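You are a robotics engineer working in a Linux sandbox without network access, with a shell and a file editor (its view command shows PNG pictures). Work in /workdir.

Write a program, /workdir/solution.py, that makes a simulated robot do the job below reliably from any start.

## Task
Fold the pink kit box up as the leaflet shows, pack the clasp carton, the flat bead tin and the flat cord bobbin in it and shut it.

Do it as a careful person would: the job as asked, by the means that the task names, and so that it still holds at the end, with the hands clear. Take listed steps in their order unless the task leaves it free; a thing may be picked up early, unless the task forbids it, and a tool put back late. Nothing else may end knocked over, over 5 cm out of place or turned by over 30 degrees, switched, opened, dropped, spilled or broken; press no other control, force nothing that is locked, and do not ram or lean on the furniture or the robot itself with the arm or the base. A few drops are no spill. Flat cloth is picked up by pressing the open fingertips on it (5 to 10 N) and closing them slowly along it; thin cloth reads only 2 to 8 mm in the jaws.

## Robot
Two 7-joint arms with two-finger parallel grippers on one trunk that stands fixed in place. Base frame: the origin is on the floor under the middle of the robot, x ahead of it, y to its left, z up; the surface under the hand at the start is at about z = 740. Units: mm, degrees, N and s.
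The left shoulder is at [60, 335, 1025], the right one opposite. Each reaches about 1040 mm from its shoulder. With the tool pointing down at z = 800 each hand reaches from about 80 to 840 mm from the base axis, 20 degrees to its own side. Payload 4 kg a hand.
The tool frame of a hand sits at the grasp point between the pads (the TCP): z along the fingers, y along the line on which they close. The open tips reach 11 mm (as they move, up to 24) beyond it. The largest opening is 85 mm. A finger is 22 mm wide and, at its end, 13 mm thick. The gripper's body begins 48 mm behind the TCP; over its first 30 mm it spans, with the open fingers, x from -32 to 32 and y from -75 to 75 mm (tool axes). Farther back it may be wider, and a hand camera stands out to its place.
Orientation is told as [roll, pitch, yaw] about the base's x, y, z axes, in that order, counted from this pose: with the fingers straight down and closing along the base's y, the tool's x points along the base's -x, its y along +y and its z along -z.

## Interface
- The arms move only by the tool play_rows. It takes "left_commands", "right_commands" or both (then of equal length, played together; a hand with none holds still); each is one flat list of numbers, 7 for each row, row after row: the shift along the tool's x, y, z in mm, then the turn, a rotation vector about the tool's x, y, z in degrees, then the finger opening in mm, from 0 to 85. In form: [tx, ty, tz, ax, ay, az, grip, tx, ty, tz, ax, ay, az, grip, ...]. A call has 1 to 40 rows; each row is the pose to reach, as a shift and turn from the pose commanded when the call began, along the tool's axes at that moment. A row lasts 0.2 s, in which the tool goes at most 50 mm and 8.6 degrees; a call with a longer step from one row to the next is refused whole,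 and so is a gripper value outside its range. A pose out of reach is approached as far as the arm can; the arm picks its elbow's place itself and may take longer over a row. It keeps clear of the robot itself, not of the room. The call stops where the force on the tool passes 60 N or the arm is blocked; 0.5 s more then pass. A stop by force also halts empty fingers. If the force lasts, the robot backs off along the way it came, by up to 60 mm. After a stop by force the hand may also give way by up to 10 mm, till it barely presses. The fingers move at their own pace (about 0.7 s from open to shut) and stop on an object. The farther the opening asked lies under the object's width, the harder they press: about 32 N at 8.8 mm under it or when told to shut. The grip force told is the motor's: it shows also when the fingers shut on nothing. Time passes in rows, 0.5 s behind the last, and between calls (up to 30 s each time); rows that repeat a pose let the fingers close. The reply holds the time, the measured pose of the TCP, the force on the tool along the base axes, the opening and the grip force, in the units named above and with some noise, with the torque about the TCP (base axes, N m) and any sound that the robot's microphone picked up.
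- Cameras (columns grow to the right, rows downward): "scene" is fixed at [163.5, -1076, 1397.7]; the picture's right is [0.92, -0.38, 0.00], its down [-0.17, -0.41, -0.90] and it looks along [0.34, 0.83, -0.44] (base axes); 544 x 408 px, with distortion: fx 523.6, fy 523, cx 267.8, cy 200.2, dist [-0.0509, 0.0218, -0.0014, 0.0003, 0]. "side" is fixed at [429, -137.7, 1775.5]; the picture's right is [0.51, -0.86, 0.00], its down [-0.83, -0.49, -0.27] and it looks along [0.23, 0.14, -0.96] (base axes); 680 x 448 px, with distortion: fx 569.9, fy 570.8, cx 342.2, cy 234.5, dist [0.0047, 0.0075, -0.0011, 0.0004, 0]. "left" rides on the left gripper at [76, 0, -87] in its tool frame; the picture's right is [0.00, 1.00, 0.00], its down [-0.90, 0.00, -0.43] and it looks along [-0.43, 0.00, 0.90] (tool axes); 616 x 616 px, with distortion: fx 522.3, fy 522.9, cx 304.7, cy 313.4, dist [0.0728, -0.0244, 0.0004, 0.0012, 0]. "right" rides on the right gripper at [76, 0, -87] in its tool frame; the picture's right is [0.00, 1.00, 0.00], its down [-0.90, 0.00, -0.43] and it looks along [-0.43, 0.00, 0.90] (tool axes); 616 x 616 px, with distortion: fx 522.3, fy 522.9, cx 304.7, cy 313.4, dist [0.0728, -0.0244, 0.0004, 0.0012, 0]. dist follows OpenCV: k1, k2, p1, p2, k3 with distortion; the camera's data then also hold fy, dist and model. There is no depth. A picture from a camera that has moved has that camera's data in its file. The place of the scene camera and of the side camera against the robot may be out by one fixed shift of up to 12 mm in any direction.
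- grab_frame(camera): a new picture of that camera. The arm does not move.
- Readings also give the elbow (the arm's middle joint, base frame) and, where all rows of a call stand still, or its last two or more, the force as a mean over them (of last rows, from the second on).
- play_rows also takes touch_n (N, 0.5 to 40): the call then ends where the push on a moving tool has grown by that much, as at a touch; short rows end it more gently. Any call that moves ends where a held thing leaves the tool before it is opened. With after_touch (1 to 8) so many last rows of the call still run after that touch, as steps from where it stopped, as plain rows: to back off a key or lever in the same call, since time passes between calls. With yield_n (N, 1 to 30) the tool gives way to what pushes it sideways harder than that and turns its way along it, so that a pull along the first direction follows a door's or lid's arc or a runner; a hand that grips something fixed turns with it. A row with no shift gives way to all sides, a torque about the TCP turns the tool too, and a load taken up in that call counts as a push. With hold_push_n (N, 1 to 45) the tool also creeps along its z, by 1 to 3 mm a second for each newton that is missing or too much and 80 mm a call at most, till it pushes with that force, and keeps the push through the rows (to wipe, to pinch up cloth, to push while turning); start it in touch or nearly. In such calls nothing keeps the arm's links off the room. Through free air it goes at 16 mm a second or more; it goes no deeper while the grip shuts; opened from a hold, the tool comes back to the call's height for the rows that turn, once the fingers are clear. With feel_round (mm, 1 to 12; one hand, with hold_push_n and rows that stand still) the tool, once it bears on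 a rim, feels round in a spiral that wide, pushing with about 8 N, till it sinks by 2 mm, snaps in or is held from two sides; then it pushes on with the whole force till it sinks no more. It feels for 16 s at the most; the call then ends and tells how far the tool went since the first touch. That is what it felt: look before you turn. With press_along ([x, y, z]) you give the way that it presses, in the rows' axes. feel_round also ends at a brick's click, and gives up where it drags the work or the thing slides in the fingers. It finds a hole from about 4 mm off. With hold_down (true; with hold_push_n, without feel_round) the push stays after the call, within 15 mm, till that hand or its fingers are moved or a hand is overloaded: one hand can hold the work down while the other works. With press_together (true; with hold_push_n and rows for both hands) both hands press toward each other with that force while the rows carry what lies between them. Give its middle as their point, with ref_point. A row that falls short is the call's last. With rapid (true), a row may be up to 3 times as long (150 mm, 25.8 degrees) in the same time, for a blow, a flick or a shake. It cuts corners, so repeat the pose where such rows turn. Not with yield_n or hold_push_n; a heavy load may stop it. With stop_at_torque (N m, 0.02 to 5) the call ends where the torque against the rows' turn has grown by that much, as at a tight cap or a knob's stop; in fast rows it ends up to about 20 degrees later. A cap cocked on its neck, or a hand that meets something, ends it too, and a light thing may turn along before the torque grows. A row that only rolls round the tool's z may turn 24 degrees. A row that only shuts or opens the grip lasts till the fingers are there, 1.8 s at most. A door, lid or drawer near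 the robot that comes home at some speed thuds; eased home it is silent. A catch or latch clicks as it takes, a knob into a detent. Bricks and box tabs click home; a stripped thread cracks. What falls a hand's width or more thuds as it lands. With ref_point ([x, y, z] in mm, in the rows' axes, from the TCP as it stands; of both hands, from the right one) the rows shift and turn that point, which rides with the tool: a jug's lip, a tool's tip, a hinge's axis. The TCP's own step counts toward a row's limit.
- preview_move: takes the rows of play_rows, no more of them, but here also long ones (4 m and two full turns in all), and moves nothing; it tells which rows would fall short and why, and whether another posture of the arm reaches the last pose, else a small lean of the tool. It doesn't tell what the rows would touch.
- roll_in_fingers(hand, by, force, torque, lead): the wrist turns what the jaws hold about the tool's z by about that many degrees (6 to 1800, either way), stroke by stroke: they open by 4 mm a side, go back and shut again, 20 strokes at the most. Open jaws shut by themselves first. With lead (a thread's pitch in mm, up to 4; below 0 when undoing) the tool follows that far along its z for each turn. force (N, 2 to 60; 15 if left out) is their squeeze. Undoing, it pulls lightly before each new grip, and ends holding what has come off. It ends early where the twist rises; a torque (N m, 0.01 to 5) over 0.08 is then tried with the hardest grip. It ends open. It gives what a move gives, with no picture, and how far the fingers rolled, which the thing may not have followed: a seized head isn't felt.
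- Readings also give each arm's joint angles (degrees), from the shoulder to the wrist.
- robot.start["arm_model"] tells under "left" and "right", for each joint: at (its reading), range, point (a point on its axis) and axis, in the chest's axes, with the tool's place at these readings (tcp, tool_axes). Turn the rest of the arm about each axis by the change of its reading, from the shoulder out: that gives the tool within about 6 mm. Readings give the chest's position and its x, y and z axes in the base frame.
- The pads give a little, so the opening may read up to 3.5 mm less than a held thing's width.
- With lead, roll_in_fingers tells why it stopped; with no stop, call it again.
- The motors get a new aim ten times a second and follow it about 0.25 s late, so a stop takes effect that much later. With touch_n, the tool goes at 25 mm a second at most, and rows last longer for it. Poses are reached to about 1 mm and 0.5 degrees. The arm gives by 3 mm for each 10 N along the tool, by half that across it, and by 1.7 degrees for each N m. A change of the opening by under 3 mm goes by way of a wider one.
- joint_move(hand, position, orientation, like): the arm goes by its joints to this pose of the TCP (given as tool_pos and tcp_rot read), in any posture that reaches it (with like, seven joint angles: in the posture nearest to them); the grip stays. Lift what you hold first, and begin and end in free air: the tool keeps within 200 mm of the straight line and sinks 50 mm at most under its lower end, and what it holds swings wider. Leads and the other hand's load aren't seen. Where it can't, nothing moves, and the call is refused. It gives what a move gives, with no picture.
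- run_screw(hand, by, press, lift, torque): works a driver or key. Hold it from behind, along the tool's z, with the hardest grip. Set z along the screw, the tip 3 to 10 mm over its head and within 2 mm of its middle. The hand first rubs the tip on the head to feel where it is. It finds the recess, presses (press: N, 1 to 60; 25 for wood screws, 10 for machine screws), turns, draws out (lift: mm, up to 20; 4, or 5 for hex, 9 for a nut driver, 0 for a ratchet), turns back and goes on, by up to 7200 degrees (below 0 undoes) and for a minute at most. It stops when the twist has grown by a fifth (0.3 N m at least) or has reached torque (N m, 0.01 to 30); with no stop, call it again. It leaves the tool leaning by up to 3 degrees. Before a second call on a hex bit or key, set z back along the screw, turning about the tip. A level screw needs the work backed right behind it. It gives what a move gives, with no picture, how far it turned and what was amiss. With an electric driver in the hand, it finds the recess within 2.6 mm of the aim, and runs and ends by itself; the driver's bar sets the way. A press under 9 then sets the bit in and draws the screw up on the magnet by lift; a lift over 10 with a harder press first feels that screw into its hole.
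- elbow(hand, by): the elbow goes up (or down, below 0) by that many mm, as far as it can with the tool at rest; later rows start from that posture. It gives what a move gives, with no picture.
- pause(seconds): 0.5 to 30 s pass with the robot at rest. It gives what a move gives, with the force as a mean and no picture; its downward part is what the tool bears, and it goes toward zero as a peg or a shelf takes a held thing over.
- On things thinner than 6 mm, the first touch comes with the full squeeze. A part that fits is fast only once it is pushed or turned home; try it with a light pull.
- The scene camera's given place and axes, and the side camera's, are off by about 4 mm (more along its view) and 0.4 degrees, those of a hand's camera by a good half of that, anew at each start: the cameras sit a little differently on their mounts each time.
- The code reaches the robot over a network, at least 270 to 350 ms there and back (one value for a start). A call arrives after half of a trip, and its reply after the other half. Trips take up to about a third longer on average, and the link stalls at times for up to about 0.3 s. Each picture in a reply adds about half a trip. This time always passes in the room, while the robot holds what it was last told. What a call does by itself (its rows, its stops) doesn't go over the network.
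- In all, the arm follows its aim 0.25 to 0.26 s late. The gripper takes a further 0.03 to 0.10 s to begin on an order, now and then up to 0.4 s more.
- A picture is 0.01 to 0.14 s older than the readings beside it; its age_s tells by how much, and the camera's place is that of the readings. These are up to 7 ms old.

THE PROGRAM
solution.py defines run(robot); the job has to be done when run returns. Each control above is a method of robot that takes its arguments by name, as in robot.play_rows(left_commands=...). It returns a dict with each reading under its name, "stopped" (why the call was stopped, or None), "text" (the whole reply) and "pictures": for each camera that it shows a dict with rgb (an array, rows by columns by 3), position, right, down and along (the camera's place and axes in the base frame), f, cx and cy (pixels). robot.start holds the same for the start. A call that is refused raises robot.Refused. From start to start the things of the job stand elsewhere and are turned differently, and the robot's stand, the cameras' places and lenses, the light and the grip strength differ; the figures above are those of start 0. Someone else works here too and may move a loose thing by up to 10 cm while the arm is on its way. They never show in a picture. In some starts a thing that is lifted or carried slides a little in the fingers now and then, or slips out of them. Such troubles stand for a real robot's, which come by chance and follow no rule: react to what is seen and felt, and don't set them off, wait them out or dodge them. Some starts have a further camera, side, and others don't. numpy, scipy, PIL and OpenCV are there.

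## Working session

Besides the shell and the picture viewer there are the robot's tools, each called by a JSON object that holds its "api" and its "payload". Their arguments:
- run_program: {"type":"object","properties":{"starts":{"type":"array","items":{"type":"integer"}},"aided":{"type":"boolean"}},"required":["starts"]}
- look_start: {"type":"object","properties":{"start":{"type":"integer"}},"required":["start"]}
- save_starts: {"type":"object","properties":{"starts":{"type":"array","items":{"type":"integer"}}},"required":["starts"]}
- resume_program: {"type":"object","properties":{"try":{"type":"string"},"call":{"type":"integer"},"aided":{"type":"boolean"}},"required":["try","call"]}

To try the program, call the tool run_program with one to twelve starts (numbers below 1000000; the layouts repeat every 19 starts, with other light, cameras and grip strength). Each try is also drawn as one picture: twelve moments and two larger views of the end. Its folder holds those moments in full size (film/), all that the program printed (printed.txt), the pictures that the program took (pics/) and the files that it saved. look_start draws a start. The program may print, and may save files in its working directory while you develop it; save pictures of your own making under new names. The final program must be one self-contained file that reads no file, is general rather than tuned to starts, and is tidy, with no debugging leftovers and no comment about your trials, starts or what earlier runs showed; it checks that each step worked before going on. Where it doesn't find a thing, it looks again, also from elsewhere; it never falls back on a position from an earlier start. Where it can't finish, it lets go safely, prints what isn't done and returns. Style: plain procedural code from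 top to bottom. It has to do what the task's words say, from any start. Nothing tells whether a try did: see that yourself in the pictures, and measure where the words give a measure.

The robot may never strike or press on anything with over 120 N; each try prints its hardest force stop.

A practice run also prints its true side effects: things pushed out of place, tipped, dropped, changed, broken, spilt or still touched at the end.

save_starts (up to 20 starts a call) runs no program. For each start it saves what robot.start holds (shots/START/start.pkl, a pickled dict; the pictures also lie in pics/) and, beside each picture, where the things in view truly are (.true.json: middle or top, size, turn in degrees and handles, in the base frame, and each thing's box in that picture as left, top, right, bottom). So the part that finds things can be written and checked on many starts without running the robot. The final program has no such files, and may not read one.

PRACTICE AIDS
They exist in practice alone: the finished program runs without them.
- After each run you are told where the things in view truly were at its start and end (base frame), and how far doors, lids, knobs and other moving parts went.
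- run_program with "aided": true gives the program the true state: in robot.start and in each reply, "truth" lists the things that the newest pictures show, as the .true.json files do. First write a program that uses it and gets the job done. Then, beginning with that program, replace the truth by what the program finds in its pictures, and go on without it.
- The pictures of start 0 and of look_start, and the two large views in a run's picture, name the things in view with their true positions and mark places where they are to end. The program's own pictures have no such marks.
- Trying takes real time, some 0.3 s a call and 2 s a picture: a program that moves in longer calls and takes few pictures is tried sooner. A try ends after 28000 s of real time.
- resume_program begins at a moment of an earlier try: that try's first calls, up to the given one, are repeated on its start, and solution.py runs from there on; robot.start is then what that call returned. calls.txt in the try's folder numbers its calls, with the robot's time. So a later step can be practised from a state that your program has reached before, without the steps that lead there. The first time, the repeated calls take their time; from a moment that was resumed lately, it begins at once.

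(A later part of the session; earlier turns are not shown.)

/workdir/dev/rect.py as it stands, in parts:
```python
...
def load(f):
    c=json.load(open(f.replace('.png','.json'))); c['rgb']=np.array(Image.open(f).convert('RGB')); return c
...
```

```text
truly, at the end (base frame, mm): pink kit box middle [457.0, 27.0, 741.0], turned -90.0 degrees; clasp carton middle [431.0, 27.0, 751.0], turned -89.0 degrees; pink kit box inside top [461.0, 27.0, 743.0], turned -90.0 degrees; flat bead tin middle [483.0, -28.0, 751.0], turned -118.0 degrees; flat cord bobbin middle [481.0, 44.0, 751.0], turned -172.0 degrees; pink kit box right wall top middle [457.0, -63.0, 811.0], turned to 90.1 degrees (shut 90.0, open 0.0); pink kit box left wall top middle [456.0, 118.0, 811.0], turned to 87.5 degrees (shut 90.0, open 0.0); pink kit box right outer wall middle [457.0, -66.0, 776.0], turned to 89.6 degrees (shut 90.0, open 0.0); pink kit box left outer wall middle [456.0, 121.0, 776.0], turned to 89.6 degrees (shut 90.0, open 0.0); pink kit box right lid wing middle [459.0, -54.0, 783.0], turned to 90.9 degrees (shut 90.0, open 0.0); pink kit box left lid wing middle [458.0, 109.0, 783.0], turned to 91.1 degrees (shut 90.0, open 0.0); pink kit box right front ear middle [427.0, -63.0, 775.0], turned to 89.8 degrees (shut 90.0, open 0.0); pink kit box left front ear middle [425.0, 117.0, 775.0], turned to 89.5 degrees (shut 90.0, open 0.0); pink kit box right inner wall middle [457.0, -59.0, 777.0], turned to 89.3 degrees (shut 90.0, open 0.0); pink kit box left inner wall middle [456.0, 114.0, 777.0], turned to 91.9 degrees (shut 90.0, open 0.0); pink kit box right back ear middle [487.0, -62.0, 774.0], turned to 89.9 degrees (shut 90.0, open 0.0)
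truly, parts that move: pink kit box right inner wall turns from 90 (shut) to 0 (open) degrees: -0 at the start, -0 to 106.4 on the way, 89.3 at the end; pink kit box right wall top turns from 90 (shut) to 0 (open) degrees: -0 at the start, -1.1 to 92.4 on the way, 90.1 at the end; pink kit box left inner wall turns from 90 (shut) to 0 (open) degrees: 0 at the start, -0.1 to 109 on the way, 91.9 at the end; pink kit box right outer wall turns from 90 (shut) to 0 (open) degrees: 0 at the start, -1 to 90.9 on the way, 89.6 at the end; pink kit box left wall top turns from 90 (shut) to 0 (open) degrees: -0 at the start, -1 to 92.2 on the way, 87.5 at the end; pink kit box right front ear turns from 90 (shut) to 0 (open) degrees: 0 at the start, -30 to 161.9 on the way, 89.8 at the end; pink kit box left outer wall turns from 90 (shut) to 0 (open) degrees: -0 at the start, -1 to 90.8 on the way, 89.6 at the end; pink kit box left back ear turns from 90 (shut) to 0 (open) degrees: 0 at the start, -26 to 162 on the way, 89.5 at the end
Backing out: the thing slipped out of the fingers
Backing out: the thing slipped out of the fingers
Done: the box is folded, packed and shut.

start 107: the program ran to its end; ended at 1252 s after 455 calls; force stops 0; side effects: none; picture: runs/052_start107/film.png
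truly, at the start (base frame, mm): pink kit box middle [454.0, -139.0, 741.0], turned -91.0 degrees; clasp carton middle [753.0, -335.0, 748.0], turned 72.0 degrees; pink kit box inside top [458.0, -139.0, 743.0], turned -91.0 degrees; flat bead tin middle [609.0, -382.0, 748.0], turned -41.0 degrees; flat cord bobbin middle [644.0, 102.0, 748.0], turned -70.0 degrees; pink kit box right inner wall middle [451.0, -342.0, 741.0], turned to 0.0 degrees (shut 90.0, open 0.0); pink kit box left inner wall middle [458.0, 64.0, 741.0], turned to 0.0 degrees (shut 90.0, open 0.0); pink kit box right wall top middle [451.0, -305.0, 741.0], turned to 0.0 degrees (shut 90.0, open 0.0); pink kit box left wall top middle [457.0, 26.0, 741.0], turned to 0.0 degrees (shut 90.0, open 0.0); pink kit box left outer wall middle [456.0, -11.0, 741.0], turned to -0.0 degrees (shut 90.0, open 0.0); pink kit box right outer wall middle [452.0, -267.0, 741.0], turned to -0.0 degrees (shut 90.0, open 0.0); pink kit box right back ear middle [539.0, -255.0, 741.0], turned to 0.0 degrees (shut 90.0, open 0.0); pink kit box left front ear middle [369.0, -24.0, 741.0], turned to -0.0 degrees (shut 90.0, open 0.0); pink kit box left back ear middle [543.0, -27.0, 741.0], turned to 0.0 degrees (shut 90.0, open 0.0); pink kit box right front ear middle [365.0, -252.0, 741.0], turned to -0.0 degrees (shut 90.0, open 0.0); pink kit box right lid wing middle [627.0, -250.0, 741.0], turned to 0.0 degrees (shut 90.0, open 0.0)
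truly, at the end (base frame, mm): pink kit box middle [461.0, 20.0, 741.0], turned -92.0 degrees; clasp carton middle [434.0, 21.0, 751.0], turned 88.0 degrees; pink kit box inside top [465.0, 19.0, 743.0], turned -92.0 degrees; flat bead tin middle [485.0, -37.0, 751.0], turned -39.0 degrees; flat cord bobbin middle [486.0, 38.0, 751.0], turned -73.0 degrees; pink kit box right wall top middle [459.0, -71.0, 811.0], turned to 88.0 degrees (shut 90.0, open 0.0); pink kit box left wall top middle [463.0, 110.0, 811.0], turned to 87.0 degrees (shut 90.0, open 0.0); pink kit box right outer wall middle [458.0, -74.0, 776.0], turned to 89.6 degrees (shut 90.0, open 0.0); pink kit box left outer wall middle [463.0, 113.0, 776.0], turned to 89.6 degrees (shut 90.0, open 0.0); pink kit box right lid wing middle [461.0, -63.0, 783.0], turned to 89.4 degrees (shut 90.0, open 0.0); pink kit box left lid wing middle [465.0, 101.0, 783.0], turned to 90.6 degrees (shut 90.0, open 0.0); pink kit box right front ear middle [428.0, -70.0, 775.0], turned to 89.6 degrees (shut 90.0, open 0.0); pink kit box right inner wall middle [459.0, -67.0, 777.0], turned to 91.3 degrees (shut 90.0, open 0.0); pink kit box left front ear middle [433.0, 110.0, 775.0], turned to 89.5 degrees (shut 90.0, open 0.0); pink kit box left inner wall middle [463.0, 106.0, 777.0], turned to 92.4 degrees (shut 90.0, open 0.0); pink kit box right back ear middle [488.0, -71.0, 774.0], turned to 89.5 degrees (shut 90.0, open 0.0)
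truly, parts that move: pink kit box right inner wall turns from 90 (shut) to 0 (open) degrees: 0 at the start, 0 to 109.6 on the way, 91.3 at the end; pink kit box left inner wall turns from 90 (shut) to 0 (open) degrees: 0 at the start, -0.1 to 109.5 on the way, 92.4 at the end; pink kit box right wall top turns from 90 (shut) to 0 (open) degrees: 0 at the start, -1.1 to 93.7 on the way, 88 at the end; pink kit box left wall top turns from 90 (shut) to 0 (open) degrees: 0 at the start, -1 to 93.3 on the way, 87 at the end; pink kit box left outer wall turns from 90 (shut) to 0 (open) degrees: -0 at the start, -0.9 to 90.6 on the way, 89.6 at the end; pink kit box right outer wall turns from 90 (shut) to 0 (open) degrees: -0 at the start, -0.9 to 90.8 on the way, 89.6 at the end; pink kit box right back ear turns from 90 (shut) to 0 (open) degrees: 0 at the start, -21.8 to 161.2 on the way, 89.5 at the end; pink kit box left front ear turns from 90 (shut) to 0 (open) degrees: -0 at the start, -28.9 to 160.5 on the way, 89.5 at the end
Done: the box is folded, packed and shut.

start 108: the program ran to its end; ended at 1282 s after 481 calls; force stops 0; side effects: none; picture: runs/052_start108/film.png
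truly, at the start (base frame, mm): pink kit box middle [500.0, 36.0, 741.0], turned -86.0 degrees; clasp carton middle [645.0, -313.0, 748.0], turned -121.0 degrees; pink kit box inside top [504.0, 36.0, 743.0], turned -86.0 degrees; flat bead tin middle [766.0, -217.0, 748.0], turned -59.0 degrees; flat cord bobbin middle [590.0, 268.0, 748.0], turned -104.0 degrees; pink kit box right inner wall middle [513.0, -166.0, 741.0], turned to 0.0 degrees (shut 90.0, open 0.0); pink kit box right wall top middle [510.0, -129.0, 741.0], turned to 0.0 degrees (shut 90.0, open 0.0); pink kit box right outer wall middle [508.0, -92.0, 741.0], turned to -0.0 degrees (shut 90.0, open 0.0); pink kit box right front ear middle [420.0, -83.0, 741.0], turned to -0.0 degrees (shut 90.0, open 0.0); pink kit box right back ear middle [594.0, -72.0, 741.0], turned to 0.0 degrees (shut 90.0, open 0.0); pink kit box left front ear middle [405.0, 144.0, 741.0], turned to -0.0 degrees (shut 90.0, open 0.0); pink kit box left outer wall middle [491.0, 164.0, 741.0], turned to -0.0 degrees (shut 90.0, open 0.0); pink kit box right lid wing middle [681.0, -60.0, 741.0], turned to 0.0 degrees (shut 90.0, open 0.0); pink kit box left wall top middle [489.0, 202.0, 741.0], turned to 0.0 degrees (shut 90.0, open 0.0); pink kit box front wall middle [412.0, 30.0, 741.0], turned to 0.0 degrees (shut 90.0, open 0.0); pink kit box left inner wall middle [486.0, 239.0, 741.0], turned to 0.0 degrees (shut 90.0, open 0.0)
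truly, at the end (base frame, mm): pink kit box middle [459.0, 22.0, 741.0], turned -90.0 degrees; clasp carton middle [433.0, 21.0, 751.0], turned -90.0 degrees; pink kit box inside top [463.0, 22.0, 743.0], turned -90.0 degrees; flat bead tin middle [485.0, -32.0, 751.0], turned -58.0 degrees; flat cord bobbin middle [486.0, 39.0, 751.0], turned -105.0 degrees; pink kit box left wall top middle [459.0, 112.0, 811.0], turned to 83.9 degrees (shut 90.0, open 0.0); pink kit box right wall top middle [459.0, -68.0, 810.0], turned to 90.4 degrees (shut 90.0, open 0.0); pink kit box left outer wall middle [459.0, 115.0, 776.0], turned to 89.6 degrees (shut 90.0, open 0.0); pink kit box right outer wall middle [459.0, -72.0, 776.0], turned to 89.6 degrees (shut 90.0, open 0.0); pink kit box left lid wing middle [461.0, 104.0, 783.0], turned to 90.7 degrees (shut 90.0, open 0.0); pink kit box right lid wing middle [461.0, -60.0, 783.0], turned to 90.6 degrees (shut 90.0, open 0.0); pink kit box left front ear middle [429.0, 112.0, 775.0], turned to 89.5 degrees (shut 90.0, open 0.0); pink kit box left inner wall middle [459.0, 108.0, 777.0], turned to 95.5 degrees (shut 90.0, open 0.0); pink kit box right front ear middle [429.0, -68.0, 775.0], turned to 89.5 degrees (shut 90.0, open 0.0); pink kit box right inner wall middle [459.0, -65.0, 777.0], turned to 89.0 degrees (shut 90.0, open 0.0); pink kit box left back ear middle [489.0, 112.0, 774.0], turned to 89.5 degrees (shut 90.0, open 0.0)
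truly, parts that move: pink kit box right inner wall turns from 90 (shut) to 0 (open) degrees: 0 at the start, -0.1 to 109.7 on the way, 89 at the end; pink kit box right wall top turns from 90 (shut) to 0 (open) degrees: 0 at the start, -1.1 to 92.3 on the way, 90.4 at the end; pink kit box right outer wall turns from 90 (shut) to 0 (open) degrees: -0 at the start, -1 to 90.6 on the way, 89.6 at the end; pink kit box right front ear turns from 90 (shut) to 0 (open) degrees: -0 at the start, -27.9 to 159.9 on the way, 89.5 at the end; pink kit box right back ear turns from 90 (shut) to 0 (open) degrees: 0 at the start, -25.5 to 160.1 on the way, 89.5 at the end; pink kit box left front ear turns from 90 (shut) to 0 (open) degrees: -0 at the start, -27.9 to 161.3 on the way, 89.5 at the end; pink kit box left outer wall turns from 90 (shut) to 0 (open) degrees: -0 at the start, -1 to 90.9 on the way, 89.6 at the end; pink kit box right lid wing turns from 90 (shut) to 0 (open) degrees: 0 at the start, -1.2 to 163.7 on the way, 90.6 at the end
Backing out: the thing slipped out of the fingers
Done: the box is folded, packed and shut.

start 109: the program ran to its end; ended at 1271 s after 458 calls; force stops 0; side effects: none; picture: runs/052_start109/film.png
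truly, at the start (base frame, mm): pink kit box middle [469.0, 133.0, 741.0], turned -99.0 degrees; clasp carton middle [546.0, -122.0, 748.0], turned -19.0 degrees; pink kit box inside top [473.0, 133.0, 743.0], turned -99.0 degrees; flat bead tin middle [685.0, -89.0, 748.0], turned -177.0 degrees; flat cord bobbin middle [691.0, 421.0, 748.0], turned -62.0 degrees; pink kit box left inner wall middle [501.0, 334.0, 741.0], turned to 0.0 degrees (shut 90.0, open 0.0); pink kit box left wall top middle [495.0, 297.0, 741.0], turned to 0.0 degrees (shut 90.0, open 0.0); pink kit box left outer wall middle [489.0, 260.0, 741.0], turned to -0.0 degrees (shut 90.0, open 0.0); pink kit box left front ear middle [401.0, 259.0, 741.0], turned to -0.0 degrees (shut 90.0, open 0.0); pink kit box left back ear middle [573.0, 232.0, 741.0], turned to 0.0 degrees (shut 90.0, open 0.0); pink kit box right inner wall middle [436.0, -67.0, 741.0], turned to 0.0 degrees (shut 90.0, open 0.0); pink kit box right wall top middle [442.0, -31.0, 741.0], turned to 0.0 degrees (shut 90.0, open 0.0); pink kit box right front ear middle [365.0, 35.0, 741.0], turned to -0.0 degrees (shut 90.0, open 0.0); pink kit box right outer wall middle [448.0, 7.0, 741.0], turned to -0.0 degrees (shut 90.0, open 0.0); pink kit box left lid wing middle [659.0, 211.0, 741.0], turned to 0.0 degrees (shut 90.0, open 0.0); pink kit box right back ear middle [536.0, 7.0, 741.0], turned to 0.0 degrees (shut 90.0, open 0.0)
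truly, at the end (base frame, mm): pink kit box middle [464.0, 36.0, 741.0], turned -92.0 degrees; clasp carton middle [437.0, 44.0, 751.0], turned 86.0 degrees; pink kit box inside top [468.0, 35.0, 743.0], turned -92.0 degrees; flat bead tin middle [486.0, -21.0, 751.0], turned -174.0 degrees; flat cord bobbin middle [490.0, 52.0, 751.0], turned -60.0 degrees; pink kit box right wall top middle [460.0, -55.0, 811.0], turned to 89.6 degrees (shut 90.0, open 0.0); pink kit box left wall top middle [467.0, 126.0, 811.0], turned to 83.8 degrees (shut 90.0, open 0.0); pink kit box right outer wall middle [460.0, -58.0, 776.0], turned to 89.6 degrees (shut 90.0, open 0.0); pink kit box right lid wing middle [462.0, -46.0, 783.0], turned to 90.1 degrees (shut 90.0, open 0.0); pink kit box left outer wall middle [468.0, 129.0, 776.0], turned to 89.6 degrees (shut 90.0, open 0.0); pink kit box right front ear middle [430.0, -53.0, 775.0], turned to 89.6 degrees (shut 90.0, open 0.0); pink kit box left lid wing middle [469.0, 117.0, 783.0], turned to 90.4 degrees (shut 90.0, open 0.0); pink kit box right inner wall middle [460.0, -51.0, 777.0], turned to 89.8 degrees (shut 90.0, open 0.0); pink kit box left front ear middle [437.0, 127.0, 775.0], turned to 89.5 degrees (shut 90.0, open 0.0); pink kit box left inner wall middle [467.0, 122.0, 777.0], turned to 95.6 degrees (shut 90.0, open 0.0); pink kit box right back ear middle [489.0, -56.0, 774.0], turned to 89.5 degrees (shut 90.0, open 0.0)
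truly, parts that move: pink kit box left inner wall turns from 90 (shut) to 0 (open) degrees: 0 at the start, 0 to 110.1 on the way, 95.6 at the end; pink kit box left wall top turns from 90 (shut) to 0 (open) degrees: 0 at the start, -1 to 93.7 on the way, 83.8 at the end; pink kit box left outer wall turns from 90 (shut) to 0 (open) degrees: -0 at the start, -1 to 90.8 on the way, 89.6 at the end; pink kit box left front ear turns from 90 (shut) to 0 (open) degrees: -0 at the start, -27.9 to 160.3 on the way, 89.5 at the end; pink kit box left back ear turns from 90 (shut) to 0 (open) degrees: 0 at the start, -23.5 to 159.4 on the way, 89.5 at the end; pink kit box right inner wall turns from 90 (shut) to 0 (open) degrees: 0 at the start, 0 to 110 on the way, 89.8 at the end; pink kit box right wall top turns from 90 (shut) to 0 (open) degrees: 0 at the start, -1.1 to 94 on the way, 89.6 at the end; pink kit box right front ear turns from 90 (shut) to 0 (open) degrees: -0 at the start, -27.9 to 162 on the way, 89.6 at the end
Done: the box is folded, packed and shut.

start 110: the program ran to its end; ended at 1306 s after 472 calls; force stops 0; side effects: none; picture: runs/052_start110/film.png
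truly, at the start (base frame, mm): pink kit box middle [546.0, -5.0, 741.0], turned 55.0 degrees; clasp carton middle [707.0, -230.0, 748.0], turned 85.0 degrees; pink kit box inside top [543.0, -3.0, 743.0], turned 55.0 degrees; flat bead tin middle [702.0, -77.0, 748.0], turned -75.0 degrees; flat cord bobbin middle [671.0, 327.0, 748.0], turned 160.0 degrees; pink kit box right lid wing middle [465.0, 184.0, 741.0], turned to 0.0 degrees (shut 90.0, open 0.0); pink kit box right back ear middle [541.0, 138.0, 741.0], turned to 0.0 degrees (shut 90.0, open 0.0); pink kit box lid middle [403.0, 96.0, 741.0], turned to -0.0 degrees (shut 90.0, open 0.0); pink kit box tuck flap middle [335.0, 144.0, 741.0], turned to -0.0 degrees (shut 90.0, open 0.0); pink kit box right wall top middle [642.0, 130.0, 741.0], turned to 0.0 degrees (shut 90.0, open 0.0); pink kit box right outer wall middle [620.0, 99.0, 741.0], turned to -0.0 degrees (shut 90.0, open 0.0); pink kit box right inner wall middle [663.0, 160.0, 741.0], turned to 0.0 degrees (shut 90.0, open 0.0); pink kit box back wall middle [473.0, 46.0, 741.0], turned to -0.0 degrees (shut 90.0, open 0.0); pink kit box left inner wall middle [428.0, -171.0, 741.0], turned to 0.0 degrees (shut 90.0, open 0.0); pink kit box left wall top middle [450.0, -141.0, 741.0], turned to 0.0 degrees (shut 90.0, open 0.0); pink kit box left outer wall middle [472.0, -110.0, 741.0], turned to -0.0 degrees (shut 90.0, open 0.0)
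truly, at the end (base frame, mm): pink kit box middle [461.0, 23.0, 741.0], turned -90.0 degrees; clasp carton middle [436.0, 23.0, 751.0], turned 91.0 degrees; pink kit box inside top [465.0, 23.0, 743.0], turned -90.0 degrees; flat bead tin middle [486.0, -33.0, 751.0], turned -73.0 degrees; flat cord bobbin middle [487.0, 40.0, 751.0], turned 160.0 degrees; pink kit box right wall top middle [461.0, -67.0, 811.0], turned to 88.8 degrees (shut 90.0, open 0.0); pink kit box left wall top middle [462.0, 113.0, 811.0], turned to 87.2 degrees (shut 90.0, open 0.0); pink kit box right outer wall middle [461.0, -70.0, 776.0], turned to 89.6 degrees (shut 90.0, open 0.0); pink kit box right lid wing middle [463.0, -59.0, 783.0], turned to 89.7 degrees (shut 90.0, open 0.0); pink kit box left outer wall middle [462.0, 117.0, 776.0], turned to 89.6 degrees (shut 90.0, open 0.0); pink kit box left lid wing middle [464.0, 105.0, 783.0], turned to 90.9 degrees (shut 90.0, open 0.0); pink kit box right front ear middle [431.0, -67.0, 775.0], turned to 89.5 degrees (shut 90.0, open 0.0); pink kit box right inner wall middle [461.0, -63.0, 777.0], turned to 90.6 degrees (shut 90.0, open 0.0); pink kit box left front ear middle [432.0, 113.0, 775.0], turned to 89.5 degrees (shut 90.0, open 0.0); pink kit box left inner wall middle [462.0, 110.0, 777.0], turned to 92.2 degrees (shut 90.0, open 0.0); pink kit box right back ear middle [490.0, -67.0, 774.0], turned to 89.5 degrees (shut 90.0, open 0.0)
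truly, parts that move: pink kit box right lid wing turns from 90 (shut) to 0 (open) degrees: 0 at the start, -0.3 to 166.7 on the way, 89.7 at the end; pink kit box right back ear turns from 90 (shut) to 0 (open) degrees: 0 at the start, -23.5 to 162.8 on the way, 89.5 at the end; pink kit box lid turns from 90 (shut) to 0 (open) degrees: -0 at the start, -0.4 to 91.9 on the way, 91.9 at the end; pink kit box tuck flap turns from 90 (shut) to 0 (open) degrees: -0 at the start, -0 to 106.2 on the way, 87.7 at the end; pink kit box right wall top turns from 90 (shut) to 0 (open) degrees: 0 at the start, -1 to 91.9 on the way, 88.8 at the end; pink kit box right outer wall turns from 90 (shut) to 0 (open) degrees: -0 at the start, -1 to 91.2 on the way, 89.6 at the end; pink kit box right inner wall turns from 90 (shut) to 0 (open) degrees: 0 at the start, 0 to 109.7 on the way, 90.6 at the end; pink kit box back wall turns from 90 (shut) to 0 (open) degrees: -0 at the start, -0 to 146.6 on the way, 90.6 at the end
Done: the box is folded, packed and shut.
```

```bash
cd /workdir; cat > dev/ends.py <<'EOF'
"""python3 dev/ends.py NNN : montage of the last look into the open box and the last low view of each try"""
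import sys, glob, json, os, numpy as np
from PIL import Image, ImageDraw
runs=sorted(glob.glob(f'/workdir/runs/{sys.argv[1]}_*')); n=len(runs); cols=(n+1)//2; s=250
m=Image.new('RGB',(cols*s,4*s))
for i,r in enumerate(runs):
    fs=sorted(glob.glob(r+'/pics/*.png'),key=lambda f:int(os.path.basename(f).split('_')[0])); fs=[f for f in fs if not os.path.basename(f).startswith('000')]
    C=[json.load(open(f[:-4]+'.json')) for f in fs]
    low=[f for f,c in zip(fs,C) if c['along'][2]>-0.75 and c['position'][2]<1020]
    into=[f for f,c in zip(fs,C) if abs(c['position'][2]-1043)<6 and abs(c['position'][1]-20)<60]
    for k,(L,box) in enumerate(((into,(110,110,510,510)),(low,(110,30,510,430)))):
        if L:
            im=Image.open(L[-1]).convert('RGB').crop(box).resize((s,s)); ImageDraw.Draw(im).text((4,4),r.split('start')[-1],fill=(255,255,0))
            m.paste(im,((i%cols)*s,(2*(i//cols)+k)*s))
m.save('/workdir/pics/m.png')
EOF
python3 dev/ends.py 052
```

```text
(no output)
```

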